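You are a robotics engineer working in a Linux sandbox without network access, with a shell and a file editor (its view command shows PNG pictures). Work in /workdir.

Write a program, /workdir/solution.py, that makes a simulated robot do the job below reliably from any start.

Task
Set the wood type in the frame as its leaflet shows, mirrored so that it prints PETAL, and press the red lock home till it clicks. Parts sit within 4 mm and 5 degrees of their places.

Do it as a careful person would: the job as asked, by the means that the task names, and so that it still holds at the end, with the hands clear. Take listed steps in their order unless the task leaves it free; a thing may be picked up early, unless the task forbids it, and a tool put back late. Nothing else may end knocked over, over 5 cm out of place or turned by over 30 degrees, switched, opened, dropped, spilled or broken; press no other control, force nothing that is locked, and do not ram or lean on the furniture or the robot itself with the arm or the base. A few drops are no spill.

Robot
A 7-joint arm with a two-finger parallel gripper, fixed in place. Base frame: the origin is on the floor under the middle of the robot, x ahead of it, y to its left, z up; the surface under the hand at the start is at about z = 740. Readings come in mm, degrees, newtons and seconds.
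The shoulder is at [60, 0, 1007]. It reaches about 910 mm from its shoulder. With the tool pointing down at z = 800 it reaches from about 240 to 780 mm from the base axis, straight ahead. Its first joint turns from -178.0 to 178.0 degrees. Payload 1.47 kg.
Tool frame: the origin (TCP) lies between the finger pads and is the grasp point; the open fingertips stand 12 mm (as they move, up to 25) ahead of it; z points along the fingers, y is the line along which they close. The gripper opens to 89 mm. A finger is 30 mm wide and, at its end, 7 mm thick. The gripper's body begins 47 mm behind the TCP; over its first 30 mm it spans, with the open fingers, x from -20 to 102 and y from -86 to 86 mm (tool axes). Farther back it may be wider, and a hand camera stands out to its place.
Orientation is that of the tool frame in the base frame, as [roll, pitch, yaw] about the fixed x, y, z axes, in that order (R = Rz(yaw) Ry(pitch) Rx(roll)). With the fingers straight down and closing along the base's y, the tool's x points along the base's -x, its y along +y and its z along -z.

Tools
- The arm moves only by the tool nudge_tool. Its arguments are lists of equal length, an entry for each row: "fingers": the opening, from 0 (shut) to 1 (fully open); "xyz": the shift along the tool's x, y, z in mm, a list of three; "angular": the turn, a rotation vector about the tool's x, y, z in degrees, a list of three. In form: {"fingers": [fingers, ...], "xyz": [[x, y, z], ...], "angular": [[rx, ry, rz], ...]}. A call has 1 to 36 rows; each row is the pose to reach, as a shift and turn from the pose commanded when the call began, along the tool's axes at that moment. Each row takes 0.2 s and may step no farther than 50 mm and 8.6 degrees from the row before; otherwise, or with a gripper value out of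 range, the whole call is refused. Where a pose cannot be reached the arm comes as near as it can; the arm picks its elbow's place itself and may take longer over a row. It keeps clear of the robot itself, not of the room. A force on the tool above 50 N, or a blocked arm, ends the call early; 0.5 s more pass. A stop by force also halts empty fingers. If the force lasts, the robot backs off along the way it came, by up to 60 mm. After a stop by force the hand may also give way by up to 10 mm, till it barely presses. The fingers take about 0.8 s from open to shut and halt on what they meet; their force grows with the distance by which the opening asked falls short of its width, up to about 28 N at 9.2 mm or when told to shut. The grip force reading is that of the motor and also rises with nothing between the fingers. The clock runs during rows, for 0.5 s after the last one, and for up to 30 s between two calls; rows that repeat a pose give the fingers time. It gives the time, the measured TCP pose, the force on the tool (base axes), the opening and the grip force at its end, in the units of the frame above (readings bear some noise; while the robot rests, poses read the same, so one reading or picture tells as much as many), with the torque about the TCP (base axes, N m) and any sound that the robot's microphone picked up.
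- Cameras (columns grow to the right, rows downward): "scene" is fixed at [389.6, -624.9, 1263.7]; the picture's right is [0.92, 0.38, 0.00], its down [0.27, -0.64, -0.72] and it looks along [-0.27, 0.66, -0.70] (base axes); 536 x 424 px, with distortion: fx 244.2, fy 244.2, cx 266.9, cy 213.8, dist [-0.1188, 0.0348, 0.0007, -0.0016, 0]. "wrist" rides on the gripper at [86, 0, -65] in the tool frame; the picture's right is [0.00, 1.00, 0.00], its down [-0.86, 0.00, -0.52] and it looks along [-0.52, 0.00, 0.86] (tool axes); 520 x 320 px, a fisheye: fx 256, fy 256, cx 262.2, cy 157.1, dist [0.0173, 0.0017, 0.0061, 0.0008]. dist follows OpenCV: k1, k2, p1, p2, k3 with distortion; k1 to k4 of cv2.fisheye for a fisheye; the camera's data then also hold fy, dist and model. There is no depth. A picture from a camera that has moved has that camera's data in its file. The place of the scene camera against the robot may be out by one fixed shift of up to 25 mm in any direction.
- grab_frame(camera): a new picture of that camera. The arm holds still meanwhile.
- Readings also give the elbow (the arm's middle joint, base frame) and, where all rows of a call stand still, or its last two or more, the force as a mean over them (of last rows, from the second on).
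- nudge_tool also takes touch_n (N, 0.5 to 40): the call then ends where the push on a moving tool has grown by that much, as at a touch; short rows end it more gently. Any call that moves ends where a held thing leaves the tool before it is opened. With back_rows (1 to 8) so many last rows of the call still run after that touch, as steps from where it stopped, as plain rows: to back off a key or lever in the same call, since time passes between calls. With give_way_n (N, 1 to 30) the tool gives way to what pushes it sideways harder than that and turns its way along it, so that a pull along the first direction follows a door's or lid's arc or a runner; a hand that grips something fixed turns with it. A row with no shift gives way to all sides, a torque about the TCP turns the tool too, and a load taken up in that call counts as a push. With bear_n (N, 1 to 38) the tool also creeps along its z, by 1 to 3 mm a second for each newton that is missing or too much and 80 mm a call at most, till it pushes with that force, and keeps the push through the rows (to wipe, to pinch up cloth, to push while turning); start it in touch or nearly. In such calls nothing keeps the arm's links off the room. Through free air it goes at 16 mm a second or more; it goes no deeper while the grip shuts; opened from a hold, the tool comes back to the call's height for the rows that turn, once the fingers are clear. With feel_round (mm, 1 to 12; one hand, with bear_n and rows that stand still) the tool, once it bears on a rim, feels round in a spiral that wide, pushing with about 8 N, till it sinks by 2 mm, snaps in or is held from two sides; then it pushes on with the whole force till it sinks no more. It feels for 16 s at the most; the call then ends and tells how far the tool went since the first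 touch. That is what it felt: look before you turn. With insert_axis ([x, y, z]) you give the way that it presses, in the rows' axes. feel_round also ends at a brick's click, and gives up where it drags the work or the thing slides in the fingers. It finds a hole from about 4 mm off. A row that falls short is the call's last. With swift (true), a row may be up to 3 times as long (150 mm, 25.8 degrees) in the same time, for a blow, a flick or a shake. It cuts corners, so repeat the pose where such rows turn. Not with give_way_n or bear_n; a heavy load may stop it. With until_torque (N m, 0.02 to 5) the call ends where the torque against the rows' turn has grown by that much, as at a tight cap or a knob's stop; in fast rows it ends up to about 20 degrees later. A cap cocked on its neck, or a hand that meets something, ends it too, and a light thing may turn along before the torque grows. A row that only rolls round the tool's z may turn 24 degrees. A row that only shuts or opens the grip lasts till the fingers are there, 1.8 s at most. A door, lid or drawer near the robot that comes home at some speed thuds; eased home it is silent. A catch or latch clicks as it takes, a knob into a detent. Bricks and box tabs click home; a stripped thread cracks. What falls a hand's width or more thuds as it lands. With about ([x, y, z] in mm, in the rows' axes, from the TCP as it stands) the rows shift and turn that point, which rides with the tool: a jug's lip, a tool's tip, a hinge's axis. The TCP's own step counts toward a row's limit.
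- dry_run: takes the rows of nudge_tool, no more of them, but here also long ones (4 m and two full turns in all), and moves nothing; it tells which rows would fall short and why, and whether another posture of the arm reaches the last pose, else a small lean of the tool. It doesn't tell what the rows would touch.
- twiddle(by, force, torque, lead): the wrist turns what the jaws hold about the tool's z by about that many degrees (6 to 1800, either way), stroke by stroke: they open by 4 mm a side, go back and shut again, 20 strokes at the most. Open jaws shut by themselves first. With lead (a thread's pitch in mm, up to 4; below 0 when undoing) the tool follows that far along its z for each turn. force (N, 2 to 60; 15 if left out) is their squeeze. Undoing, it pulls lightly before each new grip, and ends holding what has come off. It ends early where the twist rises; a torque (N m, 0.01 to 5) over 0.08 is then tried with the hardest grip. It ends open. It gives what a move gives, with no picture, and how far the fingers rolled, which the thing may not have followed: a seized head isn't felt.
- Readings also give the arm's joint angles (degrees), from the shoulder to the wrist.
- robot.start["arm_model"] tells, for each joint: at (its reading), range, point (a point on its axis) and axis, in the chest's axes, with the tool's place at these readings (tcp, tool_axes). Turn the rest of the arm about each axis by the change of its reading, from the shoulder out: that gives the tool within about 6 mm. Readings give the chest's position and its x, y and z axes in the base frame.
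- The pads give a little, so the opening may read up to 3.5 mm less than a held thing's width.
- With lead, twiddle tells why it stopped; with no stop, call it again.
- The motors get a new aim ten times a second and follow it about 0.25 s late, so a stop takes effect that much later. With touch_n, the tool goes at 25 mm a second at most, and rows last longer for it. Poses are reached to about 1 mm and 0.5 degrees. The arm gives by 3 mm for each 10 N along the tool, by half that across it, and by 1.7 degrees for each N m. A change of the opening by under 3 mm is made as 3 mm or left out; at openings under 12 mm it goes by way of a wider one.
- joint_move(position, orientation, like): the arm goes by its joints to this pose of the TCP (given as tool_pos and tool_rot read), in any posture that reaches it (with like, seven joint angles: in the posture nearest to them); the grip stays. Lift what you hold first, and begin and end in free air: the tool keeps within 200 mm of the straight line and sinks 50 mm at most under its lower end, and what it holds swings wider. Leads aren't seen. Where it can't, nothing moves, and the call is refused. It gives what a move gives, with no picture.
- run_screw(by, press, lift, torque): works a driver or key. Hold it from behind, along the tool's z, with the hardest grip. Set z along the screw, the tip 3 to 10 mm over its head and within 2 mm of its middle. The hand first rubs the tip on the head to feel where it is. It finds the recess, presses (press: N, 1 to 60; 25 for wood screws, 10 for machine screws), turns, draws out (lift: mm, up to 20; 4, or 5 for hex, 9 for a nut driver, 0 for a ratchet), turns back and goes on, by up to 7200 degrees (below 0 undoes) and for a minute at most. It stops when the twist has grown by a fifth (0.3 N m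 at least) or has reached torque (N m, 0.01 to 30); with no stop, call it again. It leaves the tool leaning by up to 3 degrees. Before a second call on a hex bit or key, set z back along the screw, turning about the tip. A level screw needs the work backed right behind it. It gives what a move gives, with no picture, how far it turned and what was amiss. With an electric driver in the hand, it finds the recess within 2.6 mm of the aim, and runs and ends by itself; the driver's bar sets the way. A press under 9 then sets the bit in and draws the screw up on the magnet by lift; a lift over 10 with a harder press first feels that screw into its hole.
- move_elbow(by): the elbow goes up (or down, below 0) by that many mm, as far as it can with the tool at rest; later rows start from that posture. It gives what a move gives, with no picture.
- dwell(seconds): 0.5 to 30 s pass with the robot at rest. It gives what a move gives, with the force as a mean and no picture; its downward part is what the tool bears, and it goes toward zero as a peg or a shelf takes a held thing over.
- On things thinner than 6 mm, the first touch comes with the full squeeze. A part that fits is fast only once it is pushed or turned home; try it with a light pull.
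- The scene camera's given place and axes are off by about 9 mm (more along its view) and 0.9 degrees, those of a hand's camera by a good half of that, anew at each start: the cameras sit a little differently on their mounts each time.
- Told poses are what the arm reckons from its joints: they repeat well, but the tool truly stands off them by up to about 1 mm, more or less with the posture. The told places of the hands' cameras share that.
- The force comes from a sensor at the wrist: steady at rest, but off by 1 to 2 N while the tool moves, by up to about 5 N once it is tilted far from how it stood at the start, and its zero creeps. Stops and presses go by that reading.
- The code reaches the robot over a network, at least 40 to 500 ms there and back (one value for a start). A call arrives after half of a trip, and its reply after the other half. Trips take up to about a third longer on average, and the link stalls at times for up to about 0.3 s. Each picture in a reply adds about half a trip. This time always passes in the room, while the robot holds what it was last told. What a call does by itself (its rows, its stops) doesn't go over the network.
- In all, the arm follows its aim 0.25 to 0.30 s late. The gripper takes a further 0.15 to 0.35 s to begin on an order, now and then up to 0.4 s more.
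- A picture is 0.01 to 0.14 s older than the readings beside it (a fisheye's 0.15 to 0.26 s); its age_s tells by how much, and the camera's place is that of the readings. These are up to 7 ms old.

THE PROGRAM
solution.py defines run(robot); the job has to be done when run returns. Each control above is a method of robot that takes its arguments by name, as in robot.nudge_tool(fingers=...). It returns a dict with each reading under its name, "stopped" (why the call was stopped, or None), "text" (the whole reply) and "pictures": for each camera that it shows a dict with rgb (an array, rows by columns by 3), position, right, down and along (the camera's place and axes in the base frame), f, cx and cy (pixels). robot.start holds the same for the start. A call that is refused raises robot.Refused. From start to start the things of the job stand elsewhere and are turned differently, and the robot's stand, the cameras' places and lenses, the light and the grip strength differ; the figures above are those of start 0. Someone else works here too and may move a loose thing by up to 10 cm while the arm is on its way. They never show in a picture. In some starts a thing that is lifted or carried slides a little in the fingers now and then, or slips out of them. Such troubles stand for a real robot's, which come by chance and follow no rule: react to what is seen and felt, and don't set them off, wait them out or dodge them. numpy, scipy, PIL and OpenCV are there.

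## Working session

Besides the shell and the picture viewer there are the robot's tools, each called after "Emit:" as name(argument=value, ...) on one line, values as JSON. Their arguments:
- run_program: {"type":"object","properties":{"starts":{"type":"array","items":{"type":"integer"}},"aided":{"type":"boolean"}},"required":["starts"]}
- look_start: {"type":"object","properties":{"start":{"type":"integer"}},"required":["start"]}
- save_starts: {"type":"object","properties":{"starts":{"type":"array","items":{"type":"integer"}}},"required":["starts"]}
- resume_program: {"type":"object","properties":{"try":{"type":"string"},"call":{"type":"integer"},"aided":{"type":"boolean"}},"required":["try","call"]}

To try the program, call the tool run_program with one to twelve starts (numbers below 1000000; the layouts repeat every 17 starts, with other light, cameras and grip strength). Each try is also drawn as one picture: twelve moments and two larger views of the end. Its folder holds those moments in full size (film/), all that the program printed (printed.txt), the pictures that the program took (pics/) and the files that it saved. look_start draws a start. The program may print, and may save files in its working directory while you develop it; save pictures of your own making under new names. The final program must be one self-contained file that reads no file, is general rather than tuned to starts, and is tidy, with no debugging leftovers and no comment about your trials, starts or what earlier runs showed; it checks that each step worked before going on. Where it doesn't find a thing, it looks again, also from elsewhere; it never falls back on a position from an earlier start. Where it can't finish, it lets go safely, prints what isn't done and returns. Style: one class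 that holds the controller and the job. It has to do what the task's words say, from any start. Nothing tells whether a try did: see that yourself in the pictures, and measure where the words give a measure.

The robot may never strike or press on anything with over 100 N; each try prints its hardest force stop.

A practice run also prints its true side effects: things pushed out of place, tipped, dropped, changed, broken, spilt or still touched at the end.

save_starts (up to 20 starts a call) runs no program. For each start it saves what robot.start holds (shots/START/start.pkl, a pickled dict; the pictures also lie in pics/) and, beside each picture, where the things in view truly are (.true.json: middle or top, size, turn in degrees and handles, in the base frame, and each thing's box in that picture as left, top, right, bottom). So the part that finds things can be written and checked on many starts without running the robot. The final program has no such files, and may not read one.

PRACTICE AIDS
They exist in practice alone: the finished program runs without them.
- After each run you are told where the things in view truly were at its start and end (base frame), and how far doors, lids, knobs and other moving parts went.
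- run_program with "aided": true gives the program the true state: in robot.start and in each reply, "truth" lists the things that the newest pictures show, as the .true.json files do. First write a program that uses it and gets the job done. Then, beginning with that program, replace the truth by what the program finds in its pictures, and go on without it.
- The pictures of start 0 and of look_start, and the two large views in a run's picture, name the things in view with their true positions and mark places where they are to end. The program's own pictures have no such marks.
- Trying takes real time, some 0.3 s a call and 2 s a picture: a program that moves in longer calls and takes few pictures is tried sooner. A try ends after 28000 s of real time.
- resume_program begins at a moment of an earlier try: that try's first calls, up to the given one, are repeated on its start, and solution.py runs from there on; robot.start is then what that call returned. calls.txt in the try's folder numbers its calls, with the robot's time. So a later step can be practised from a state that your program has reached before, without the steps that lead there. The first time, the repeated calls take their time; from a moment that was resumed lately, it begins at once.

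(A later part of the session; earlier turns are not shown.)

```bash
cd /workdir && cat src/c_job.py | sed -n 480,960p
```

```text
    def is_genuine(self, part, result):
        """Whether a fit shows this very part: a block must bear its glyph, if that shows."""
        for other in self.rivals(part, result.pose):
            rival = self.examine(other, other.pose, result.views)
            if rival and rival.share > result.share:
                return False
        if part.ink is None:
            return True
        match = ink_match(part, result.pose, result.views, result.blockers)
        if match is None:
            return (result.share > 0.6 and result.found > 25 * len(result.views)
                    and not upright(result.pose))
        return result.found > 30 and match > (0.8 if upright(result.pose) else 0.6)

    def best_fit(self, part, guesses, views):
        results = [self.examine(part, guess, views) for guess in guesses if guess is not None]
        return max((result for result in results if result and self.is_genuine(part, result)),
                   key=lambda result: result.evidence, default=None)

    def recognise(self, part, views, area=AREA, thorough=False):
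        """Seeks a part in the views and notes its pose. False if they don't show it."""
        best = self.best_fit(part, [part.pose, *self.guesses(part, views, area, thorough)], views)
        if best and part.name == "bar":
            along = [best.pose @ pose((shift, 0, 0)) for shift in range(-36, 37, 4)]
            best = self.best_fit(part, along, views) or best
        if best is None:
            dbg("not seen", part.name, len(views), thorough)  #DBG
            return False
        T = max((best.pose @ flip for flip in part.flips), key=lambda T: round(T[2, 2]))
        part.pose = levelled(T) if tilt_of(T) < 3 else T
        for other in self.rivals(part, T):
            other.pose, other.is_set = None, False
        if part.spot is not None and norm((T[:3, 3] - part.spot)[:2]) > 25:
            part.spot = None
        dbg("seen", part.name, len(views), round(best.share, 2), round(best.found), T, "up", "%d%+d" % up_axis(T), "tilt", round(tilt_of(T), 1))  #DBG
        return True

    def seek_near(self, part, hint):
        """Looks for a part round a hint, and follows it if it shows elsewhere. True once found."""
        for _ in range(3):
            middle = hint[:3, 3]
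            area, looks = (middle[:2] - 220, middle[:2] + 220), self.look_around(middle)
            views = list(islice(looks, 2))
            if not (views and self.recognise(part, views, area) and upright(part.pose)):
                views += looks
                if not (views and self.recognise(part, views, area, thorough=True)):
                    return False
            if norm((part.pose[:3, 3] - middle)[:2]) < 45:
                return True
            hint = part.pose
        return False

    def locate(self, part):
        """Finds a part from close by, surveying the table again if it isn't at its last place."""
        if part.pose is not None and self.seek_near(part, part.pose):
            return
        for rings in (SECOND_SURVEY, SURVEY) * 2:
            part.pose, views = None, self.survey(rings)
            if self.recognise(part, views) or self.recognise(part, views, thorough=True):
                hints = [part.pose]
            else:
                hints = self.guesses(part, views, AREA, thorough=True)[:1]
            if any(self.seek_near(part, hint) for hint in hints):
                return
        raise RuntimeError(f"the part {part.name} can't be found")

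    def in_slot(self, part, T):
        """Whether a part at pose T is in its place and leaves room. The lock may stand proud."""
        play = 1.8 if part is self.parts[-2] else 3.2
        back, proud = (1.5, 6.5) if part.name == "lock" else (3.5, 3.0)
        for flip in part.flips:
            offset = inverse(self.frame.pose @ part.slot) @ T @ flip
            (x, y, z), turn = offset[:3, 3], turn_of(offset)
            end = x + part.half[1] * abs(offset[0, 1])
            if norm(turn) < 20 and norm(offset[:3, 3]) < 20: dbg("  offset", part.name, offset)  #DBG
            if (-back < x and end < play and abs(y) < 2.2 and -2.5 < z < proud
                    and norm(turn[:2]) < 4 and abs(turn[2]) < 7):
                return True
        return False

    # ------------------------------------------------------------ planning

    def room_for(self, tool, opening, things, floor):
        """How freely the empty hand gets to a pose and away again; negative if it can't."""
        if lowest(self.hand(tool, opening)) < self.table + floor:
            return -1.0
        poses = (tool, tool @ APPROACH, raised(tool @ APPROACH, 25))
        room = min(self.clearance(self.hand(T, opening), things) for T in poses)
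        return room if room < 0 or all(self.joints_for(T) is not None for T in poses[::2]) else -1.0

    def can_pick(self, part, T, grip, floor, room):
        """Whether a grip has room and hasn't failed twice; notes how far to open for it."""
        tool, others = T @ grip.tool, self.things(part)
        if sum(max(apart(tool, tried)) < 7 for tried in part.tried) > 1:
            return False
        for gap in (14, 7):
            grip.opening = grip.span + gap
            if self.room_for(tool, grip.opening, others, floor) > room:
                return self.clearance(self.hand(tool, grip.width), others) > -0.7
        return False

    def plan_setting(self, part, T, floor):
        """A grip that takes a part from pose T straight into its slot, or None."""
        others = self.things(part, self.frame, *(other for other in self.parts if other.is_set))
        options, roll = [], self.reading["joint angles"][6]
        for flip in part.flips:
            for grip in setting_grips(part, T @ flip):
                tool = self.frame.pose @ part.slot @ grip.tool
                grip.tool, grip.slot = flip @ grip.tool, part.slot @ inverse(flip)
                if (self.room_for(tool, grip.width + 6, others, 0) > 0
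                        and self.can_pick(part, T, grip, floor, 0)):
                    first, last = self.joints_for(T @ grip.tool)[6], self.joints_for(tool)[6]
                    options.append((abs(first - roll) + abs(last - first), grip))
        return min(options, key=lambda option: option[0], default=(0, None))[1]

    def resting(self, part, grip, T, spot):
        """Pose T brought down on a spot till the part or a finger meets the table, if it's free."""
        T, opening, others = placed(T, spot), grip.span + 5, self.things(part)
        fingers = lowest(self.hand(T @ grip.tool, opening)) - 1.0
        T = raised(T, self.table - min(lowest(solids(part, T)), fingers))
        if (self.clearance(solids(part, T), others) < 25
                or self.room_for(T @ grip.tool, opening, others, 0.5) < 3
                or self.joints_for(raised(T @ grip.tool, TRAVEL_HEIGHT)) is None):
            return None
        points = np.vstack([box_surface(*solid, 15.0)
                            for solid in solids(part, T) + self.hand(T @ grip.tool, opening)])
        low = points[points[:, 2] < self.table + BOARD_RIM + 4]
        return T if self.not_bare.query(low[:, :2])[0].min() > 15 else None

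    def turned_to_spot(self, part, grip, T, spot):
        """Yields the poses, turned from T about the vertical, in which a part fits on a spot."""
        for turn in sorted(range(-180, 180, 20), key=abs):
            swing = self.azimuth(spot) - self.azimuth(T[:3, 3]) + turn
            goal = self.resting(part, grip, pose(turn=(0, 0, swing)) @ T, spot)
            if goal is not None:
                yield goal

    def plan_rolling(self, part, T, spot):
        """A grip and a goal that tip a part on a spot toward upright, or None."""
        for grip, roll in rolling_grips(part, T):
            if self.can_pick(part, T, grip, BARE_FLOOR, 2):
                rolled = levelled(T) @ grip.stance @ roll @ inverse(grip.stance)
                grip.goal = next(self.turned_to_spot(part, grip, rolled, spot), None)
                if grip.goal is not None:
                    return grip
        return None

    def plan_finishing(self, part, T, spot):
        """A grip that sets a part if it stands upright, or else rolls it if it lies on a spot."""
        if upright(T):
            return self.plan_setting(part, T, RIM_FLOOR if spot is None else BARE_FLOOR)
        return None if spot is None else self.plan_rolling(part, T, spot)

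    def plan_moving(self, part):
        """A grip and a goal on a bare spot from which a part can be set or rolled, or None."""
        T, candidates = part.pose, moving_grips(part, part.pose)
        usual = RIM_FLOOR if part.spot is None else BARE_FLOOR
        least = lowest(solids(part, T)) - self.table + 1.5
        for floor, room in ((usual, 3), (usual, 0), (least, 0)):
            grips = (grip for grip in candidates if self.can_pick(part, T, grip, floor, room))
            for grip, spot in ((g, s) for g in islice(grips, 0, 20, 4) for s in self.spots):
                for goal in self.turned_to_spot(part, grip, levelled(T), spot):
                    if self.plan_finishing(part, goal, spot):
                        grip.goal = goal
                        return grip
        return None

    # ------------------------------------------------------------ handling

    def pick(self, part, grip):
        """Takes a part after a last look at it. False if it has gone or wasn't caught."""
        self.opening = grip.opening
        part.tried.append(part.pose @ grip.tool)
        hover = part.pose @ grip.tool @ APPROACH
        if not (self.travel(hover) and self.creep(hover, step=5.0)):
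            return False
        result = self.examine(part, part.pose, [self.look()], (3, 3, 0.3, 0.3, 0.3, 4), 5)
        if result is None or apart(result.pose, part.pose)[0] > 5:
            dbg("gone", part.name)  #DBG
            return False
        dbg("  refine", inverse(part.pose) @ result.pose)  #DBG
        part.pose = result.pose
        tool = part.pose @ grip.tool
        if self.creep(tool @ pose((0, 0, -18)), tool, step=3.0):
            self.set_opening(max(0.0, grip.width - 10.5))
            dbg("  grip", part.name, grip.width, self.reading["gripper_width"], self.reading["grip_force"], self.reading["contact_force"])  #DBG
            if grip.width - 4 < self.reading["gripper_width"] < grip.span + 1.5:
                self.held, self.grip, part.spot = part, grip, None
                return self.move(raised(self.aim, 12), step=4.0)
            self.set_opening(grip.opening)
        self.move(self.aim @ APPROACH, step=10.0)
        return False

    def release(self, gap, drag=0.0):
        """Opens the fingers a little, drags them level toward the wrist, and draws them back."""
        part, self.held = self.held, None
        part.pose = self.aim @ inverse(self.grip.tool)
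        self.set_opening(self.grip.span + gap)
        if drag:
            way = np.r_[self.aim[:2, 2], 0]
            self.creep(pose(-drag * way / norm(way)) @ self.aim, step=1.0)
        self.move(self.aim @ pose((0, 0, -10)), self.aim @ APPROACH, step=8.0)

    def put_down(self, goal):
        """Sets the held part down on the table; if on an edge, the fingers tip it over that."""
        part, tool, on_edge = self.held, goal @ self.grip.tool, tilt_of(goal) > 20
        if not self.travel(tool):
            return
        if self.creep(raised(tool, 10), step=5.0):
            self.creep(raised(tool, -1.2 if on_edge else 0), step=1.5)
        if self.held and self.aim[2, 3] < tool[2, 3] + 20:
            self.release(*((3.2, 8.0) if on_edge else (5.0, 0.0)))
            part.spot = np.r_[goal[:2, 3], self.table]

    def measure_held(self):
        """Measures the frame and the held part in one picture. False if either is amiss."""
        part, grip, view = self.held, self.grip, self.look()
        guess, result = view.tool @ inverse(grip.tool), None
        pitch = min(1.5, 30 / part.half[0])
        if part.name == "bar":
            guess = slid_to_end(part, guess, view)
            dbg("  end", guess is not None and inverse(view.tool @ inverse(grip.tool)) @ guess)  #DBG
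            if guess is None:
                return False
        for doubt in (0.8, 2.0, 4.0):
            wider = fit(part, guess, [view], (doubt, 0.5, doubt / 2, 0.5, pitch * doubt, 0.7),
                        self.blockers(), max(3, 3 * doubt), view.tool[:3, :3])
            if result is None or wider.share > result.share + 0.06:
                result = wider
        dbg("  held", round(result.share, 2), round(result.found), inverse(guess) @ result.pose)  #DBG
        dbg_fit(self, part, result, None, [view])  #DBG
        if result.share < 0.4:
            return False
        grip.tool = inverse(result.pose) @ view.tool
        if self.track_frame([view]):
            return True
        self.locate_frame()
        return False

    def over_slot(self, x, y, z):
        """The tool's pose that puts the held part at this offset from its slot."""
        return self.frame.pose @ pose((x, y, z)) @ self.grip.slot @ self.grip.tool

    def slot_offset(self):
        return self.frame.pose[:3, :3].T @ (self.aim - self.over_slot(0, 0, 0))[:3, 3]

    def lower_and_slide(self, start, end):
        """Lowers the held part where it has room, and slides it along the floor into its slot."""
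        self.creep(self.over_slot(*start, 11), self.over_slot(*start, 0.3), step=1.0)
        height = self.slot_offset()[2]
        dbg("  down", round(height, 1), self.slot_offset(), self.reading["contact_force"])  #DBG
        if not self.held or height > 2.7:
            return False
        self.creep(self.over_slot(*end, 0.3 if height < 0.8 else height + 0.3), step=0.8)
        dbg("  slid", self.slot_offset(), self.reading["contact_force"])  #DBG
        return True

    def lower_lock(self, y):
        """Feels for the last block, goes down beside it into the channel, and on to the seat."""
        self.creep(self.over_slot(2, y, 11), self.over_slot(-2.8, y, 11), step=0.6)
        x = self.slot_offset()[0] + 0.9
        dbg("  felt", self.slot_offset(), self.reading["contact_force"])  #DBG
        self.move(self.over_slot(x, y, 11))
        if not self.creep(self.over_slot(x, y, 5), step=1.0):
            return False
        self.creep(self.over_slot(max(x, 0), y, 5), step=0.6)
        self.creep(self.over_slot(self.slot_offset()[0] - 0.2, y, 0.3), step=1.0)
        dbg("  down", round(self.slot_offset()[2], 1), self.slot_offset(), self.reading["contact_force"])  #DBG
        return self.slot_offset()[2] < 4.7

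    def insert(self, part):
        """Sets the held part into the frame; if it doesn't go down, tries a little to the side."""
        x, y = {"bar": (0, -5), "lock": (2, -2)}.get(part.name, (4.5, -2))
        for shift in (0, 0.7, -0.7):
            if not (self.held and self.travel(self.over_slot(x, y, 0)) and self.measure_held()
                    and self.creep(self.over_slot(x, y, 30), self.over_slot(x, y, 11), step=3.0)
                    and self.measure_held()):
                continue
            if part.name == "bar":
                down = self.lower_and_slide((shift, y), (shift, 0))
            elif part.name == "lock":
                down = self.lower_lock(shift + 0.2)
            else:
                down = self.lower_and_slide((x, shift + 0.2), (-0.3, shift + 0.2))
            if down and self.held:
                self.release(6)

    def set_aside(self):
        """Puts the held part on a bare spot."""
        T = levelled(self.aim @ inverse(self.grip.tool))
        for spot in self.spots:
            for goal in islice(self.turned_to_spot(self.held, self.grip, T, spot), 1):
                self.put_down(goal)
                if not self.held:
                    return
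        raise RuntimeError(f"there is no place to put the part {self.held.name} down")

    def move_away(self, part):
        """Takes a part that is in the way to a bare spot. False if there is no way to do so."""
        self.locate(part)
        grip = self.plan_moving(part)
        dbg_plan(self, part, grip)  #DBG
        if grip and self.pick(part, grip):
            self.put_down(grip.goal)
        return grip is not None

    def make_room(self, part):
        """Moves a loose part away from one that can't be gripped."""
        others = [other for other in self.parts if other is not part and not other.is_set
                  and other.pose is not None and apart(other.pose, part.pose)[0] < 200]
        for other in sorted(others, key=lambda other: apart(other.pose, part.pose)[0])[:3]:
            if self.move_away(other):
                return

    def on_frame(self, part):
        return (part.pose is not None
                and self.clearance(solids(part, part.pose), [self.frame]) < 12)

    def review(self, parts, point, count):
        """Looks at the frame from some sides, and notes which of the parts sit in their slots."""
        views = list(islice(self.look_around(point), count))
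        if not self.track_frame(views):
            self.locate_frame()
        for part in parts:
            slot = self.frame.pose @ part.slot
            near = part.pose is not None and apart(part.pose, slot)[0] < 6
            guesses = [slot, part.pose] if near else []
            sigma = (2, 2, 2, 1.5, 1.5, 3)
            if part.name == "bar":
                guesses, sigma = guesses[:1], (1, 1, 0.02, 0.02, 0.02, 1)
            results = [self.examine(part, guess, views, sigma, 4) for guess in guesses]
            best = max(filter(None, results), key=lambda result: result.evidence, default=None)
            part.is_set = bool(best) and self.in_slot(part, best.pose)
            if best:
                part.pose = best.pose
            if not part.is_set: dbg("REVIEW not in slot", part.name, best and round(best.share, 2))  #DBG
            elif part.name == "bar": dbg("  barshare", round(best.share, 2))  #DBG

    def advance(self, part):
        """Does the next thing that brings a part nearer to its slot."""
        index = [other.name for other in self.parts].index(part.name)
        if self.held:
            return self.set_aside()
        self.locate(part)
        if self.on_frame(part):
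            self.review([part], part.pose[:3, 3], 4)
            if part.is_set:
                return
        for other in self.parts[:index:-1]:
            other.is_set = False
            if self.on_frame(other) and self.move_away(other):
                return
        grip = self.plan_finishing(part, part.pose, part.spot) or self.plan_moving(part)
        dbg_plan(self, part, grip)  #DBG
        if not grip:
            part.tried, part.setbacks = [], part.setbacks + 1
            if part.setbacks > 5:
                raise RuntimeError(f"the fingers can't get at the part {part.name}")
            self.make_room(part)
        elif not self.pick(part, grip):
            return
        elif grip.goal is not None:
            self.put_down(grip.goal)
        else:
            self.insert(part)
            nearby = self.parts[max(0, index - 1):index] + ([] if self.held else [part])
            self.review(nearby, (self.frame.pose @ part.slot)[:3, 3], 2)

    def set_parts(self, parts):
        """Works on the first of the parts that isn't in its slot, till all of them are."""
        for _ in range(70):
            part = next((part for part in parts if not part.is_set), None)
            if part is None:
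                return
            self.advance(part)
        raise RuntimeError(f"the part {part.name} can't be set")

    def press_lock(self, lock):
        """Presses on the lock's button with the shut fingers, harder each time, till it clicks."""
        self.opening, self.clicked = 0.0, False
        top = placed(self.frame.pose, apply(lock.pose, (0, 0, lock.half[2] + BUTTON_HEIGHT)))
        tools = [top @ pose((shift, 0, finger_reach(0))) @ facing(yaw)
                 for yaw, shift in ((90, 0), (-90, 0), (0, 7), (180, 7))]
        tool = next((T for T in tools if self.room_for(T, 1, [self.leaflet], 0) > 0), None)
        if tool is not None and self.travel(tool) and self.creep(raised(tool, 6), step=4.0):
            self.creep(raised(tool, -3), step=1.0)
            dbg("  touch", self.aim[2, 3] - tool[2, 3], self.reading["contact_force"])  #DBG
            for force in (14, 22, 30, 38):
                if not self.clicked:
                    self.bear(force)
            if not self.clicked:
                self.send([raised(self.aim, -2)] * 4)
            self.bear(2)
            self.move(raised(self.aim, 35), step=8.0)

    # ------------------------------------------------------------ the job

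    def explore(self):
        """Surveys the table, calibrates the camera and notes where everything lies."""
        radius, bearing, azimuths = SURVEY[0]
        self.reset_posture(self.polar(radius, azimuths[0], bearing, SURVEY_HEIGHT + 50))
        views = []
        for rings in (SURVEY, SECOND_SURVEY, SURVEY):
            self.correction = np.eye(4)
            views = self.survey(rings)
            if (self.find_leaflet(views) and self.find_frame(views)
                    and any(self.calibrate() for _ in range(2))):
                break
        else:
            raise RuntimeError("the frame and its leaflet can't be found")
        for view in views:
            view.camera = view.camera @ self.correction
        self.find_leaflet(views)
        self.map_table(views)
        for part in self.parts:
            self.recognise(part, views)
        missing = [part for part in self.parts if part.pose is None]
        if missing:
            views += self.survey(SECOND_SURVEY)
            for part in missing:
                self.recognise(part, views)

    def review_line(self, parts):
        """Looks at the whole line. Returns whether all of these parts sit in their slots."""
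        self.review(parts, raised(self.frame.pose, 20)[:3, 3], 4)
        return all(part.is_set for part in parts)

    def set_line(self):
        """Sets the bar and the blocks, and again those that a look at the line shows amiss."""
        for _ in range(3):
            self.set_parts(self.parts[:-1])
            if self.review_line(self.parts[:-1]):
                return

    def lock_line(self):
        """Sets the lock and presses it home."""
        for _ in range(3):
            self.set_parts(self.parts)
            self.press_lock(self.parts[-1])
            self.review_line(self.parts)
            if self.clicked:
                return
        raise RuntimeError("the lock doesn't click")

    def let_go(self):
        """Lowers whatever is held till it touches, and takes the hand clear."""
        if self.held:
            self.creep(raised(self.aim, self.table - lowest(self.hand(self.aim))))
        if self.held:
            self.release(6)
        self.opening = OPEN
        if not self.travel(self.drawn_in(self.aim)):
            self.move(raised(self.aim, 40))

    def run(self):
        try:
            self.explore()
            dbg_test(self)  #DBG
            self.set_line()
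            self.lock_line()
        except Exception as error:
            dbg(traceback.format_exc())  #DBG
            print(f"Stopped: {error}.")
        self.let_go()
        amiss = [part.name for part in self.parts if not part.is_set]
        if amiss:
            print(f"Not done: not seen in place are {', '.join(amiss)}.")
        if not self.clicked:
            print("Not done: the lock isn't pressed home.")
        elif not amiss:
            print("The line is set and locked.")


def run(robot):
    robot = DebugRobot(robot)  #DBG
    TypeSetter(robot).run()
    robot.close()  #DBG
```

```bash
cd /workdir && cat src/a_geom.py
```

```text
"""Sets a line of wood type in its frame, mirrored so that it prints PETAL, and locks it.

The hand camera surveys the table and is calibrated on the frame. Each part is then found by
fitting a model of its edges to the pictures, brought upright and within reach if need be,
measured in the fingers, set into the frame and checked there.

Lengths are in mm and angles in degrees; poses are 4 x 4 matrices. A part's x runs along the
line from the fern to the lock, its y toward the top of the letters, and its z up.
"""
from itertools import islice, product
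from types import SimpleNamespace

import cv2
import numpy as np
from scipy.spatial import cKDTree
from scipy.spatial.transform import Rotation

# The line as the leaflet shows it, from left to right: name and width.
LINE = (("fern", 30.0), ("L", 19.0), ("A", 27.0), ("T", 24.0), ("E", 20.0), ("P", 22.0),
        ("tulip", 26.0))
BLOCK_DEPTH, BLOCK_HEIGHT, INK_HEIGHT = 34.0, 23.3, 24.1
BAR_SIZE, LOCK_SIZE = (187.6, 14.0, 16.0), (18.0, 34.0, 22.0)
BUTTON_RADIUS, BUTTON_HEIGHT = 5.2, 1.2

# The frame, whose origin lies on the table under its middle.
PLATE, WALLS, CHANNEL = (111.0, 44.5), (108.0, 38.0), (94.8, 25.1)
FLOOR, WALL_TOP = 10.0, 18.1
LOCK_MARK = (85.3, -7.5)
LINE_START, LINE_Y = -94.2, -7.2

BOARD_RIM = 9.0
LEAFLET_WIDTH, LEAFLET_LENGTH, LEAFLET_SLOPE = 420.0, 305.0, 60.0

# Mixes of red, green and blue.
BRIGHTNESS, YELLOWNESS = np.float32([1, 1, 1]) / 3, np.float32([0.5, 0.5, -1])
REDNESS, WARMTH = np.float32([1, -2, 1]), np.float32([1, -1, 0])
WOOD_TINT = np.float32([-0.5, 1.5, -1])
WITHOUT_GLARE = np.float32([1, 0, -0.5])

# Outlines of the printing faces. The ornaments are symmetric and given by their right halves.
FERN = ((0, 13.7), (0.6, 13.4), (1.1, 12.2), (1.4, 8.4), (1.8, 8), (5.2, 9.1), (6.5, 8.7),
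        (6.4, 7.8), (5.2, 6.4), (2.8, 4.9), (0.9, 4.4), (0.7, 2.8), (1.3, 2.4), (2.9, 3.8),
        (5.7, 4.8), (8.1, 4.7), (7.5, 3.4), (5.4, 1.5), (3.2, 0.2), (0.7, -0.6), (0.9, -2.6),
        (4.3, -0.5), (7.9, 0.6), (9.4, 0.4), (9.2, -0.5), (6, -3.2), (3.9, -4.4), (0.7, -5.3),
        (0.9, -7.8), (4.5, -5.5), (7.7, -4), (9.3, -3.6), (10.9, -3.9), (10.7, -4.6),
        (7.7, -7.1), (4.7, -8.9), (0.7, -10.5), (0.6, -13.8))
TULIP = ((0, 13.9), (1.4, 13), (2.4, 11.6), (4.4, 12.6), (5.5, 12.5), (6.2, 11.8), (6.4, 10.2),
         (6.3, 8.6), (4.8, 4.8), (3.5, 2.9), (0.7, 0.1), (0.7, -5), (1.3, -8), (5.4, -4.1),
         (7, -3), (8.7, -2.5), (9.2, -3.4), (7.9, -6.5), (5.3, -9.9), (2.9, -12.1), (0, -14.1))


# ---------------------------------------------------------------- geometry

def pose(shift=(0, 0, 0), turn=(0, 0, 0)):
    """The pose with this origin and this rotation vector."""
    T = np.eye(4)
    T[:3, :3] = cv2.Rodrigues(np.radians(np.array(turn, float)))[0]
    T[:3, 3] = shift
    return T


def inverse(T):
    return np.linalg.inv(T)


def apply(T, points):
    return np.asarray(points, float) @ T[:3, :3].T + T[:3, 3]


def turn_of(T):
    return Rotation.from_matrix(T[:3, :3]).as_rotvec(degrees=True)


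def norm(v):
    return np.linalg.norm(v, axis=-1)


def heading(v):
    return np.degrees(np.arctan2(v[1], v[0]))


def wrap(angle):
    return (angle + 180) % 360 - 180


def placed(T, origin):
    T = T.copy()
    T[:3, 3] = origin
    return T


def raised(T, height):
    return pose((0, 0, height)) @ T


def shifted(T, change):
    """A pose moved by the first three numbers and turned about its origin by the last three."""
    return placed(pose(turn=change[3:]) @ T, T[:3, 3] + change[:3])


def facing(yaw, lean=0.0):
    """Fingers down, the camera looking along yaw; a negative lean lifts the camera."""
    return pose(turn=(0, 0, yaw)) @ pose(turn=(0, -lean, 0)) @ np.diag([-1.0, 1, -1, 1])


def yaw_of(tool):
    return heading(tool[:3, 1]) - 90


def up_axis(T):
    """Which of a pose's axes stands nearest to vertical, and its sign."""
    axis = int(np.argmax(np.abs(T[2, :3])))
    return axis, np.sign(T[2, axis])


def tilt_of(T):
    return np.degrees(np.arccos(min(1.0, np.abs(T[2, :3]).max())))


def levelled(T):
    axis, sign = up_axis(T)
    about = np.cross(sign * T[:3, axis], (0, 0, 1))
    return placed(pose(turn=about / (norm(about) + 1e-12) * tilt_of(T)) @ T, T[:3, 3])


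def upright(T):
    return up_axis(T) == (2, 1)


def blend(a, b, share):
    return placed(a @ pose(turn=share * turn_of(inverse(a) @ b)),
                  a[:3, 3] + share * (b[:3, 3] - a[:3, 3]))


def apart(a, b):
    """The distance and the angle between two poses."""
    return norm(b[:3, 3] - a[:3, 3]), norm(turn_of(inverse(a) @ b))


def box(low, high):
    """A box between two corners, as the pose of its middle and its half sizes."""
    low, high = np.array(low, float), np.array(high, float)
    return pose((low + high) / 2), np.abs(high - low) / 2


def box_distance(T, half, points):
    """Signed distances of points from a box."""
    q = np.abs((points - T[:3, 3]) @ T[:3, :3]) - half
    return norm(np.maximum(q, 0)) + np.minimum(q.max(-1), 0)


def lowest(boxes):
    return min(T[2, 3] - np.abs(T[2, :3]) @ half for T, half in boxes)


def box_surface(T, half, spacing):
    axes = [np.linspace(-h, h, int(2 * h / spacing) + 2) for h in half]
    points = np.stack(np.meshgrid(*axes), -1).reshape(-1, 3)
    return apply(T, points[(np.abs(points) > half - 1e-6).any(1)])


def hidden(eye, points, boxes):
    """Which points have one of the boxes between them and the eye."""
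    result = np.zeros(len(points), bool)
    for T, half in boxes:
        start = (points - T[:3, 3]) @ T[:3, :3]
        way = (eye - T[:3, 3]) @ T[:3, :3] - start + 1e-9
        a, b = (-half - start) / way, (half - start) / way
        enter, leave = np.minimum(a, b).max(1), np.maximum(a, b).min(1)
        result |= (leave > np.maximum(enter, 0)) & (enter < 1)
    return result


# ---------------------------------------------------------------- the hand

# Opposite corners of the housing, the box on it, the camera, its stalk, the flange and the wrist.
HAND_BODY = (((-28, -55, -100), (28, 55, -47)), ((-37, -51, -160), (37, 51, -100)),
             ((-65, -19, -130), (-36, 19, -88)), ((70, -18, -114), (120, 18, -56)),
             ((36, -6, -142), (90, 6, -95)), ((-42, -56, -200), (42, 56, -160)),
             ((-56, -40, -310), (56, 40, -200)), ((-40, -56, -310), (40, 56, -200)))


def finger_reach(opening):
    """How far the fingertips stand ahead of the TCP."""
    return np.interp(opening, (0, 13, 22, 34, 44, 53, 71, 89),
                     (24.3, 25.2, 25.2, 24.7, 23.6, 22.3, 18.3, 12.4))


def finger_boxes(opening):
    tip, gap = finger_reach(opening), opening / 2
    return [box((-half, side * gap, tip - back), (half, side * (gap + thick), tip - front))
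            for side in (-1, 1)
            for half, thick, back, front in ((15, 7, 45, 0), (10, 13, 45, 8), (15, 30, 75, 42))]


def hand_boxes(opening):
    span = min(55 + 0.45 * opening, 88)
    return finger_boxes(opening) + [box(*corners) for corners in (
        ((-10, -span, -98), (10, span, -40)), *HAND_BODY)]


def stances(part, T):
    """A part's four frames whose z points up, each with the part's half sizes along its axes."""
    for turn in Rotation.create_group("O").as_matrix().round():
        stance = np.eye(4)
        stance[:3, :3] = turn
        half = np.abs(turn.T) @ part.half
        if upright(T @ stance) and half[1] < 20:
            yield stance, half


def make_grip(stance, half, lean, along, up, corner=0.0, askew=(0, 0, 0)):
    """Fingers closing along a stance's y, with a point of their tips at (along, 0, up).

    Turned askew, the fingers take the part by its edges, and span more than its width.
    """
    width, turn = 2 * half[1], pose(turn=askew)
    tool = stance @ pose((along, 0, up)) @ turn @ facing(0, lean)
    return SimpleNamespace(tool=tool @ pose((-corner, 0, -finger_reach(width))), width=width,
                           span=2 * np.abs(turn[:3, 1]) @ np.minimum(half, (17, 20, 8)),
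                           stance=stance, goal=None)


def setting_grips(part, T):
    """Shallow grips that clear the bar and the left neighbour once the part is in its slot."""
    for stance, half in stances(part, T):
        if stance[2, 2] == 1 and stance[1, 1]:
            if part.name == "bar":
                yield make_grip(stance, half, 0, -20, 10.0 - half[2])
            else:
                yield make_grip(stance, half, 0, stance[0, 0] * (16.5 - half[0]), 17.0 - half[2])


def moving_grips(part, T):
    """Grips for carrying a part elsewhere, the handiest first."""
    options = []
    for stance, half in stances(part, T):
        offsets = (0, -25, 25, -50, 50, -75, 75) if half[0] > 50 else (0, -5, 5, -11, 11)
        ways = list(product(offsets, [(0, 0)]))
        twists = (0,) if half[0] > 50 else (0, -12, 12, -24, 24)
        ways += [(0, way) for way in product((0, -12, 12), twists) if any(way)]
        leans, depths = (0, -15, 15, -30, 27, -42), (11, 8, 5)
        for lean, depth, (along, (roll, twist)) in product(leans, depths, ways):
            cost = abs(lean) / 5 + 12 * abs(along) / half[0] - depth + abs(roll) + abs(twist) / 1.5
            if depth > 5 or not roll:
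                options.append((cost, make_grip(stance, half, lean, along, half[2] - depth,
                                                np.clip(lean / 35, -1, 1) * 15, (roll, 0, twist))))
    return [grip for _, grip in sorted(options, key=lambda option: option[0])]


def rolling_grips(part, T):
    """Grips, each with the turn of the hand that tips the part's top face upward."""
    for stance, half in stances(part, T):
        if part.name == "bar":
            for side in (-37, 37):
                yield make_grip(stance, half, 0, 0, half[2] - 6), pose(turn=(side, 0, 0))
        elif stance[2, 0] == -1 or stance[2, 2] == -1:
            up = max(8.5 - half[2], half[2] - 13)
            yield make_grip(stance, half, 25, min(0, half[0] - 15.8), up), pose(turn=(0, 90, 0))


# ---------------------------------------------------------------- models of the things
# An edge sample is a row of: point, direction, the normals of the two faces that meet there,
# the way from dark to bright (or zeros where that isn't known), and a weight.

UP = np.array([0.0, 0.0, 1.0])
HALF_TURNS = [pose(turn=turn) for turn in ((0, 0, 0), (0, 0, 180), (180, 0, 0), (0, 180, 0))]


def edge(a, b, face, other, spacing, bright=(0, 0, 0), weight=1.0):
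    a, b = np.array(a, float), np.array(b, float)
    count = max(1, int(norm(b - a) / spacing))
    margin = min(0.5, max(0.5 / count, 1.2 / norm(b - a)))
    points = a + np.linspace(margin, 1 - margin, count)[:, None] * (b - a)
    rest = np.r_[(b - a) / norm(b - a), face, other, bright, weight]
    return np.c_[points, np.tile(rest, (count, 1))]


def box_edges(half, spacing, weight=1.0):
    rows = []
    for i, s, t in product(range(3), (-1, 1), (-1, 1)):
        along, u, v = np.roll(np.eye(3), i, axis=0)
        middle = (s * u + t * v) * half
        rows.append(edge(middle - along * half, middle + along * half, s * u, t * v,
                         min(spacing, half @ along / 3), weight=weight))
    return np.vstack(rows)


def ring_edges(half, z, wall, bright, spacing=4.0, weight=1.0, middle=(0, 0)):
    """A level rectangle. The signs wall and bright point outward (1), inward (-1) or nowhere."""
    rows = []
    for i, side in product((0, 1), (-1, 1)):
        out, along = side * np.eye(3)[i], np.eye(3)[1 - i] * half[1 - i]
        centre = np.r_[middle, z] + out * half[i]
        rows.append(edge(centre - along, centre + along, UP, wall * out if wall else UP,
                         spacing if i else spacing / 2, bright * out, weight))
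    return np.vstack(rows)


def relief_edges(loop, base, top, hole=False, dark=True):
    """A raised outline, seen at its base from outside and at its top from behind."""
    after, rows = np.roll(loop, -1, axis=0), []
    sense = np.sign(np.sum(loop * after[:, ::-1] * (1, -1))) * (-1 if hole else 1)
    for a, b in zip(np.array(loop), after):
        out = sense * np.cross(np.r_[b - a, 0], UP) / norm(b - a)
        for z, side in ((base, out), (top, -out)) if norm(b - a) > 1.25 else ():
            rows.append(edge((*a, z), (*b, z), side + 0.15 * UP, side + 0.15 * UP, 1.2, out * dark))
    return np.vstack(rows)


def arc(middle, radius, start, end, count):
    angles = np.radians(np.linspace(start, end, count))
    return [(middle[0] + radius * np.cos(a), middle[1] + radius * np.sin(a)) for a in angles]


def glyph(name):
    """The outline of a block's printing face, followed by the outlines of its holes."""
    def both_halves(right):
        return list(right) + [(-x, y) for x, y in right[::-1] if x]

    return {
        "fern": [both_halves(FERN)],
        "tulip": [both_halves(TULIP)],
        "L": [[(3.1, 13), (6.9, 13), (6.9, -13), (-6.9, -13), (-6.9, -9.2), (3.1, -9.2)]],
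        "A": [both_halves([(2.2, 13), (10.6, -13), (6.6, -13), (4.7, -7)]),
              both_halves([(0, 7.4), (3.5, -3.4)])],
        "T": [both_halves([(10, 13), (10, 9.2), (1.9, 9.2), (1.9, -13)])],
        "E": [[(-8, 13), (8, 13), (8, -13), (-8, -13), (-8, -9.2), (4.2, -9.2), (4.2, -0.9),
               (-5.2, -0.9), (-5.2, 2.9), (4.2, 2.9), (4.2, 9.2), (-8, 9.2)]],
        "P": [arc((0, 5.1), 7.9, 90, 270, 13) + [(4.1, -2.8), (4.1, -13), (7.9, -13), (7.9, 13)],
              arc((0, 5.1), 4.1, 90, 270, 9) + [(4.1, 1), (4.1, 9.2)]],
    }[name]


def make_part(name, size, slot):
    """A loose part.

    Its slot is its place in the frame, its tint the mix of log colours in which it stands out,
    its flips the half turns that leave it looking the same, and its ink a picture of its face.
    Its spot is the bare place where it was put down, and tried lists the grips made on it.
    """
    half = np.array(size) / 2
    part = SimpleNamespace(
        name=name, half=half, slot=pose((*slot, FLOOR + half[2])), pose=None, ink=None,
        boxes=[(np.eye(4), half)], cloud=box_surface(np.eye(4), half, 3.0), margin=1.0,
        edges=box_edges(half - 0.15, 3.0), hull=box_edges(half, 3.0),
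        tint=REDNESS, flips=HALF_TURNS, is_set=False, spot=None, tried=[], setbacks=0)
    if name == "lock":
        button = relief_edges(arc((0, 0), BUTTON_RADIUS, 0, 330, 12),
                              half[2], half[2] + BUTTON_HEIGHT, dark=False)
        part.edges, part.flips = np.vstack([part.edges, button]), HALF_TURNS[:2]
    elif name != "bar":
        outline, *holes = glyph(name)
        levels = half[2], INK_HEIGHT - half[2]
        part.edges = np.vstack([box_edges(half - 0.1, 2.0), relief_edges(outline, *levels)]
                               + [relief_edges(hole, *levels, hole=True) for hole in holes])
        ink = np.full((481, 481), 255, np.uint8)
        cv2.fillPoly(ink, [np.round(np.array(loop) * 10 + 240).astype(np.int32)
                           for loop in (outline, *holes)], 0)
        part.ink = cv2.GaussianBlur(ink.astype(np.float32), (0, 0), 8)
        part.tint, part.flips = WOOD_TINT, HALF_TURNS[:1]
    return part


def make_parts():
    """The parts in the order in which the leaflet sets them."""
    parts = [make_part("bar", BAR_SIZE, (0, CHANNEL[1] - BAR_SIZE[1] / 2))]
    x = LINE_START
    for name, width in LINE:
        parts.append(make_part(name, (width, BLOCK_DEPTH, BLOCK_HEIGHT), (x + width / 2, LINE_Y)))
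        x += width
    return parts + [make_part("lock", LOCK_SIZE, (LOCK_MARK[0], LINE_Y))]


def make_frame():
    (x, y), (cx, cy) = WALLS, CHANNEL
    walls = [box((-x, s * (cy + 0.8), FLOOR), (x, s * y, WALL_TOP)) for s in (-1, 1)]
    walls += [box((s * (cx + 0.8), -y, FLOOR), (s * x, y, WALL_TOP)) for s in (-1, 1)]
    boxes = walls + [box((-PLATE[0], -PLATE[1], 0), (*PLATE, FLOOR))]
    edges = np.vstack([
        ring_edges(PLATE, FLOOR - 0.5, 1, 0, weight=0.15), ring_edges(WALLS, WALL_TOP, 1, 1),
        ring_edges(WALLS, FLOOR, 0, 1), ring_edges((cx + 1, cy + 1), WALL_TOP, -1, -1),
        ring_edges((cx + 0.1, cy), FLOOR, 0, -1),
        ring_edges((7, 14.5), FLOOR + 0.2, 0, 0, 3.0, middle=LOCK_MARK)])
    hull = np.vstack([box_edges(half, 5.0) + np.r_[T[:3, 3], np.zeros(13)] for T, half in boxes])
    return SimpleNamespace(name="frame", pose=None, boxes=boxes, edges=edges, hull=hull,
                           tint=-YELLOWNESS, margin=0.5,
                           cloud=np.vstack([box_surface(*b, 5.0) for b in boxes]))


def make_leaflet():
    """The leaning leaflet; its origin is the middle of its lower edge."""
    middle, half = box((-LEAFLET_WIDTH / 2, 0, -2), (LEAFLET_WIDTH / 2, LEAFLET_LENGTH, 0))
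    sheet = (pose(turn=(LEAFLET_SLOPE, 0, 0)) @ middle, half)
    foot = box((-LEAFLET_WIDTH / 2, 0, 0), (LEAFLET_WIDTH / 2, 195, 4))
    return SimpleNamespace(name="leaflet", pose=None, boxes=[sheet, foot], margin=12.0,
                           cloud=box_surface(*sheet, 12.0))


def solids(thing, T, grow=0.0):
    return [(T @ middle, half + grow) for middle, half in thing.boxes]
```

```bash
cd /workdir && for s in 7 211 213; do echo == $s; grep -E 'bar|mount|floor|stop|LOST' runs/020_start$s/log.txt | cut -c1-170 | head -52; done
```

```text
== 7
 41    70 mount [ 84.8   0.  -62.   -0.8  -0.2  -0.3]
 44    79   stop stopped in row 9: the force on the tool chang 6.6 0.2 [-0.1, -0.4, 1.0] 0.0
 45    80 floor 750.1801122092542 [-1.4, -0.1, 4.1]
 46    82 seen bar 11 0.7 240 [710.5 -339.5 756.4 | -2.0 -2.6 90.7] up 2+1 tilt 2.9
 79   160 seen bar 2 0.63 204 [710.9 -344.6 754.7 | -4.9 -4.7 90.6] up 2+1 tilt 6.1
 79   160 PLAN bar put [505.  -35.  748.2] w 14.0 open 21.0 lean 6 q [ -25.1   57.8    0.    62.1    3.1   54.5 -117.5] [   1.4   13.     0.   138.5    0.    28.6 -112.6]
 84   172   grip bar 14.0 13.9 23.3 [-0.1, -0.3, 0.5]
 94   193 seen bar 2 0.85 329 [505.3 -35.0 748.7 | 0.5 0.4 114.6] up 2+1 tilt 0.5
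 94   193 PLAN bar put [505.  -35.  750.8] w 14.0 open 28.0 lean 0 q [  -4.5   15.2    0.   133.7    0.    31.  -119.1] [   3.    41.1    0.    92.4  -12.9   81.7 -105.6]
 99   206   grip bar 14.0 13.9 24.0 [0.2, 0.0, 0.6]
103   216   stop stopped in row 10: the force on the tool chan 1.2 0.2 [-0.2, 0.9, -0.2] 13.9
110   229 seen bar 2 0.85 339 [510.1 -32.5 747.5 | 55.9 87.3 87.1] up 1+1 tilt 0.2
114   240 seen bar 4 0.88 648 [510.2 -32.7 747.4 | 55.4 86.9 87.4] up 1+1 tilt 0.4
114   240 TEST bar on side
118   248 seen bar 2 0.97 381 [510.5 -33.1 747.0 | 54.9 86.1 87.8] up 1+1 tilt 1.2
122   258 seen bar 4 0.88 644 [510.2 -32.9 747.3 | 55.2 86.5 87.6] up 1+1 tilt 0.8
122   258 PLAN bar put [505.  -35.  750.9] w 16.0 open 30.0 lean 0 q [ -4.2  16.3   0.  132.7   0.   31.   61. ] [ -7.1  11.3   0.  144.3 113.3  20.1 -50.9]
128   276   grip bar 16.0 16.1 24.4 [0.4, 0.0, 0.3]
139   302 seen bar 2 0.95 329 [511.1 -32.1 747.3 | 55.6 86.7 87.7] up 1+1 tilt 0.6
144   318 seen bar 4 0.89 663 [510.9 -31.8 747.3 | 55.3 86.9 87.5] up 1+1 tilt 0.4
144   318 PLAN bar put [505.  -35.  750.9] w 16.0 open 30.0 lean 0 q [ -4.   16.3   0.  132.6   0.   31.1  61. ] [ -7.1  11.3   0.  144.3 113.3  20.1 -50.9]
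150   337   grip bar 16.0 16.1 26.6 [-0.2, -0.3, 1.0]
161   362 seen bar 2 0.91 315 [511.5 -32.3 748.0 | 56.0 87.0 87.7] up 1+1 tilt 0.6
166   379 seen bar 4 0.85 635 [511.0 -32.1 747.5 | 55.2 87.3 87.5] up 1+1 tilt 0.2
166   379 PLAN bar put [505.  -35.  750.9] w 16.0 open 30.0 lean 0 q [  -4.1   16.3    0.   132.5    0.    31.1 -119.4] [   3.    41.     0.    92.7  -13.1   81.5 -105.8]
171   390   grip bar 16.0 16.1 21.6 [-0.3, -0.4, 1.2]
182   414 seen bar 2 0.85 353 [512.8 -31.4 748.1 | 0.2 0.2 115.3] up 2+1 tilt 0.2
182   414 PLAN bar set w 14.0 open 28.0 lean 0 q [  -1.7   15.     0.   134.2    0.    30.8 -117.1] 
187   427   grip bar 14.0 13.9 23.1 [-0.1, 0.0, 0.4]
200   452   offset bar [-0.7 -0.1 -0.0 | 0.0 0.0 0.0]
200   452   barshare 0.91
222   501   offset bar [-0.7 0.1 0.0 | 0.0 0.0 0.0]
222   501   barshare 0.89
392   854   offset bar [-0.1 -0.2 0.0 | 0.0 -0.0 -0.0]
392   854   barshare 0.75
470  1040   stop short 6.4 1.2 [1.7, 0.8, 2.6] 0.0
482  1064   offset bar [0.3 -0.0 0.0 | 0.0 0.0 -0.1]
482  1064   barshare 0.83
== 211
 41    86 mount [ 86.2   0.1 -64.4  -0.7  -0.9  -0.4]
 44    96   stop stopped in row 10: the force on the tool chan 5.7 0.2 [0.1, -0.2, 0.2] 0.0
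 45    98 floor 749.4187113585818 [-1.3, -0.2, 3.4]
 46   100 seen bar 11 0.6 322 [699.8 -333.3 762.2 | 71.4 71.6 69.7] up 1+1 tilt 2.8
 50   120 not seen bar 2 False
 57   136 seen bar 4 0.66 481 [709.3 -345.2 752.5 | -0.9 -1.2 90.4] up 2+1 tilt 1.4
 57   136 PLAN bar put [505.  -25.  747.4] w 14.0 open 28.0 lean 0 q [ -24.5   66.5    0.    45.2   -0.    68.3 -114.8] [   2.7   13.     0.   138.6   -0.    28.4 -112.4]
 63   159   grip bar 14.0 14.0 23.5 [-0.1, 0.0, 0.3]
 79   195 seen bar 2 0.79 271 [503.8 -23.8 747.6 | -0.8 0.3 115.9] up 2+1 tilt 0.7
 79   195 PLAN bar put [505. -25. 750.] w 14.0 open 28.0 lean 0 q [  -3.1   15.     0.   134.2   -0.    30.7 -119. ] [   4.3   41.1    0.    92.6  -12.9   81.6 -105.6]
 84   210   grip bar 14.0 14.0 24.5 [0.0, -0.5, 0.3]
 95   237 seen bar 2 0.9 374 [512.2 -21.3 746.7 | 55.8 88.8 87.1] up 1+1 tilt 1.2
 99   249 seen bar 4 0.85 631 [512.2 -21.6 746.1 | 54.8 87.1 88.3] up 1+1 tilt 0.7
 99   249 TEST bar on side
103   259 seen bar 2 0.88 345 [512.9 -22.7 745.7 | 54.1 85.7 89.2] up 1+1 tilt 2.2
107   270 seen bar 4 0.81 580 [512.3 -22.1 746.2 | 55.0 87.2 88.2] up 1+1 tilt 0.5
107   270 PLAN bar put [505.  -25.  750.2] w 16.0 open 30.0 lean 0 q [ -2.8  16.6   0.  132.4  -0.   31.   61.5] [ -5.7  11.3   0.  144.4 114.5  19.9 -51.4]
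113   291   grip bar 16.0 16.0 22.6 [0.1, -0.1, 0.4]
117   302   stop stopped in row 10: the force on the tool chan 0.7 0.1 [0.0, -0.5, 0.5] 16.0
124   320 seen bar 2 0.97 329 [510.9 -22.3 746.6 | 54.7 86.8 88.2] up 1+1 tilt 0.9
129   338 seen bar 4 0.84 620 [510.6 -22.2 746.1 | 55.0 87.1 88.1] up 1+1 tilt 0.6
129   338 PLAN bar put [505.  -25.  750.2] w 16.0 open 30.0 lean 0 q [ -2.8  16.4   0.  132.8  -0.   30.9  61.6] [ -5.6  11.3   0.  144.4 114.7  19.8 -51.5]
135   358   grip bar 16.0 16.0 25.9 [-0.3, 0.1, 1.0]
146   388 seen bar 2 0.89 367 [509.9 -22.8 746.8 | 55.7 88.7 86.9] up 1+1 tilt 1.1
151   404 seen bar 4 0.84 620 [510.0 -23.4 746.3 | 55.1 87.2 88.0] up 1+1 tilt 0.4
151   404 PLAN bar put [505.  -25.  750.2] w 16.0 open 30.0 lean 0 q [  -3.    16.2    0.   132.9   -0.    30.9 -118.5] [   4.1   41.1    0.    92.6  -12.7   81.6 -105.3]
157   426   grip bar 16.0 16.0 24.1 [0.0, -0.3, 0.2]
168   453 seen bar 2 0.85 290 [501.0 -25.6 747.0 | 55.3 87.5 88.0] up 1+1 tilt 0.3
172   465 seen bar 4 0.79 593 [501.0 -26.1 746.3 | 54.7 86.7 88.5] up 1+1 tilt 1.1
172   465 PLAN bar put [505.  -25.  750.2] w 16.0 open 30.0 lean 0 q [ -3.4  15.    0.  134.8  -0.   30.2  60.9] [ -5.9  11.3   0.  144.4 113.5  20.2 -51.1]
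177   481   grip bar 16.0 16.0 21.6 [0.0, -0.3, 0.8]
188   510 seen bar 2 0.88 362 [496.8 -30.1 748.3 | -0.1 -0.6 116.2] up 2+1 tilt 0.5
188   510 PLAN bar set w 14.0 open 28.0 lean 0 q [ -6.1  15.5   0.  133.4  -0.   31.1  57.7] 
193   524   grip bar 14.0 14.0 23.4 [-0.3, -0.3, 0.5]
206   555   offset bar [0.2 -0.4 0.0 | 0.0 0.0 0.0]
206   555   barshare 0.89
228   613   offset bar [-1.2 0.3 0.0 | 0.0 0.0 -0.0]
228   613   barshare 0.88
371   967   offset bar [0.2 -0.1 0.0 | 0.0 0.0 0.0]
371   967   barshare 0.9
442  1160   stop stopped in row 10: the force on the tool chan 1.4 0.2 [-0.2, -0.2, 0.0] 0.0
446  1175   stop short 5.5 1.6 [0.8, -0.5, 3.3] 0.0
458  1203   offset bar [0.1 0.0 -0.0 | -0.0 0.0 0.0]
458  1203   barshare 0.87
== 213
 41    74 mount [ 86.3  -0.  -64.6  -1.3  -0.1  -0.6]
 44    83   stop stopped in row 9: the force on the tool chang 6.0 0.2 [-0.2, 0.0, 0.5] 0.0
 45    84 floor 749.7686573565553 [-1.9, -0.2, 4.2]
 46    85 seen bar 11 0.7 472 [609.2 -244.8 753.8 | -1.4 -1.7 90.0] up 2+1 tilt 2.0
 73   150 seen bar 2 0.59 236 [609.3 -244.9 753.7 | -0.6 -1.4 89.8] up 2+1 tilt 1.4
 73   150 PLAN bar put [430.  475.  747.8] w 14.0 open 28.0 lean 0 q [ -24.    38.7    0.    95.    -0.    46.4 -113.8] [  52.1   39.4    0.    94.7   -0.    45.8 -113.8]
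 78   162   grip bar 14.0 14.1 22.5 [-0.5, 0.1, 0.4]
 91   190 seen bar 2 0.9 352 [429.1 475.8 747.2 | -0.0 -0.4 166.1] up 2+1 tilt 0.3
 91   190 PLAN bar put [430.  475.  750.4] w 14.0 open 28.0 lean 0 q [  52.2   39.     0.    94.7   -0.    46.3 -113.9] [  64.3   62.5    0.    55.7  -28.2   87.2 -133.8]
 96   202   grip bar 14.0 14.1 21.2 [-0.4, 0.4, 0.8]
107   227 seen bar 2 0.89 304 [426.2 481.2 747.5 | 88.3 20.3 20.5] up 1+1 tilt 0.1
114   242 seen bar 4 0.89 655 [426.6 481.2 747.1 | 88.3 20.4 20.3] up 1+1 tilt 0.1
114   242 TEST bar on side
118   250 seen bar 2 0.84 286 [426.8 481.1 746.6 | 87.8 20.6 20.2] up 1+1 tilt 0.5
125   265 seen bar 4 0.83 567 [426.1 480.8 746.6 | 88.0 20.2 20.4] up 1+1 tilt 0.3
125   265 PLAN bar put [430.  475.  750.5] w 16.0 open 30.0 lean 0 q [  52.7   39.5    0.    94.    -0.    46.4 -153.2] [  64.2   62.9    0.    55.   -28.    87.7 -133.5]
130   276   grip bar 16.0 16.0 23.3 [-0.6, -0.1, 0.3]
134   286   stop stopped in row 10: the force on the tool chan 2.4 0.0 [-0.6, 1.2, 1.1] 16.0
141   300 seen bar 2 0.84 331 [431.7 468.7 745.8 | 89.0 19.8 20.4] up 1+1 tilt 0.7
148   315 seen bar 4 0.84 609 [431.8 469.0 746.1 | 88.2 19.9 19.9] up 1+1 tilt 0.2
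148   315 PLAN bar put [430.  475.  750.5] w 16.0 open 30.0 lean 0 q [  51.6   38.6    0.    95.8   -0.    45.6 -153.8] [  64.3   62.5    0.    55.8  -28.2   87.2 -133.7]
157   341   grip bar 16.0 16.0 26.5 [-0.5, 0.3, 0.3]
168   364 seen bar 2 0.86 333 [431.2 471.0 746.9 | 88.7 20.2 20.4] up 1+1 tilt 0.4
175   380 seen bar 4 0.85 612 [431.3 470.9 746.6 | 88.4 20.2 20.2] up 1+1 tilt 0.0
175   380 PLAN bar put [430.  475.  750.5] w 16.0 open 30.0 lean 0 q [  51.7   38.7    0.    95.5   -0.    45.8 -154. ] [  64.3   62.3    0.    56.2  -28.3   86.9 -133.8]
184   404   grip bar 16.0 16.0 21.7 [-0.4, -0.2, 0.3]
195   428 seen bar 2 0.88 348 [432.8 471.3 746.5 | 88.5 20.8 21.3] up 1+1 tilt 0.5
202   443 seen bar 4 0.87 631 [433.0 471.3 746.4 | 88.2 20.9 20.9] up 1+1 tilt 0.0
202   443 PLAN bar put [430.  475.  750.5] w 16.0 open 30.0 lean 0 q [51.6 39.   0.  95.1 -0.  45.9 25. ] [ 41.2  37.1   0.  104.   56.4  44.4 -29.6]
207   458   grip bar 16.0 16.0 25.6 [-0.6, -0.3, 0.4]
209   461   stop stopped in row 4: the held thing left the too 20.2 22.7 [-0.3, -0.2, 0.3] 5.7
209   461 LOST bar [421.  466.  830.1] ['stopped in row 4: the held thing left the tool; the commanded pose is now the measured one']
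213   469 seen bar 2 0.89 290 [425.2 470.1 744.9 | 86.8 23.1 23.0] up 1+1 tilt 1.0
221   489 seen bar 4 0.84 619 [426.1 469.8 746.6 | 87.7 23.0 23.1] up 1+1 tilt 0.2
221   489 PLAN bar put [430.  475.  746.8] w 16.0 open 30.0 lean 0 q [  52.1   38.6    0.    96.7   -0.    44.7 -157.3] [  52.1   39.7    0.    94.8   -0.    45.6 -157.3]
226   502   grip bar 16.0 16.0 21.5 [-0.2, -0.2, 0.4]
236   520 seen bar 2 0.86 335 [428.9 474.4 746.2 | 88.3 23.0 23.7] up 1+1 tilt 0.7
243   536 seen bar 4 0.89 685 [429.6 474.9 746.6 | 87.8 23.2 23.1] up 1+1 tilt 0.1
243   536 PLAN bar put [430.  475.  750.5] w 16.0 open 30.0 lean 0 q [52.1 39.1  0.  94.9 -0.  46.1 22.5] [ 40.7  37.9   0.  102.4  54.6  46.4 -30.2]
248   550   grip bar 16.0 16.0 20.7 [-0.1, -0.4, 0.4]
262   580 seen bar 2 0.91 364 [435.1 466.8 746.8 | 0.4 1.0 29.1] up 2+1 tilt 1.1
262   580 PLAN bar set w 14.0 open 28.0 lean 0 q [  52.    35.4    0.   101.1   -0.    43.6 -157.1] 
267   592   grip bar 14.0 14.1 26.0 [-0.4, -0.2, 0.5]
280   620   offset bar [-0.6 -0.6 -0.0 | 0.0 0.0 -0.1]
280   620   barshare 0.96
302   665   offset bar [-0.8 -0.6 -0.0 | 0.0 -0.0 -0.1]
302   665   barshare 0.97
474  1038   offset bar [-0.1 -0.3 0.0 | 0.0 0.0 -0.1]
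474  1038   barshare 0.86
561  1237   stop stopped in row 10: the force on the tool chan 1.9 0.1 [-0.4, 0.4, 0.4] 0.0
564  1247   stop short 5.1 0.6 [0.3, 0.0, 1.4] 0.0
576  1271   offset bar [-0.5 -0.4 0.0 | 0.0 -0.0 -0.1]
```

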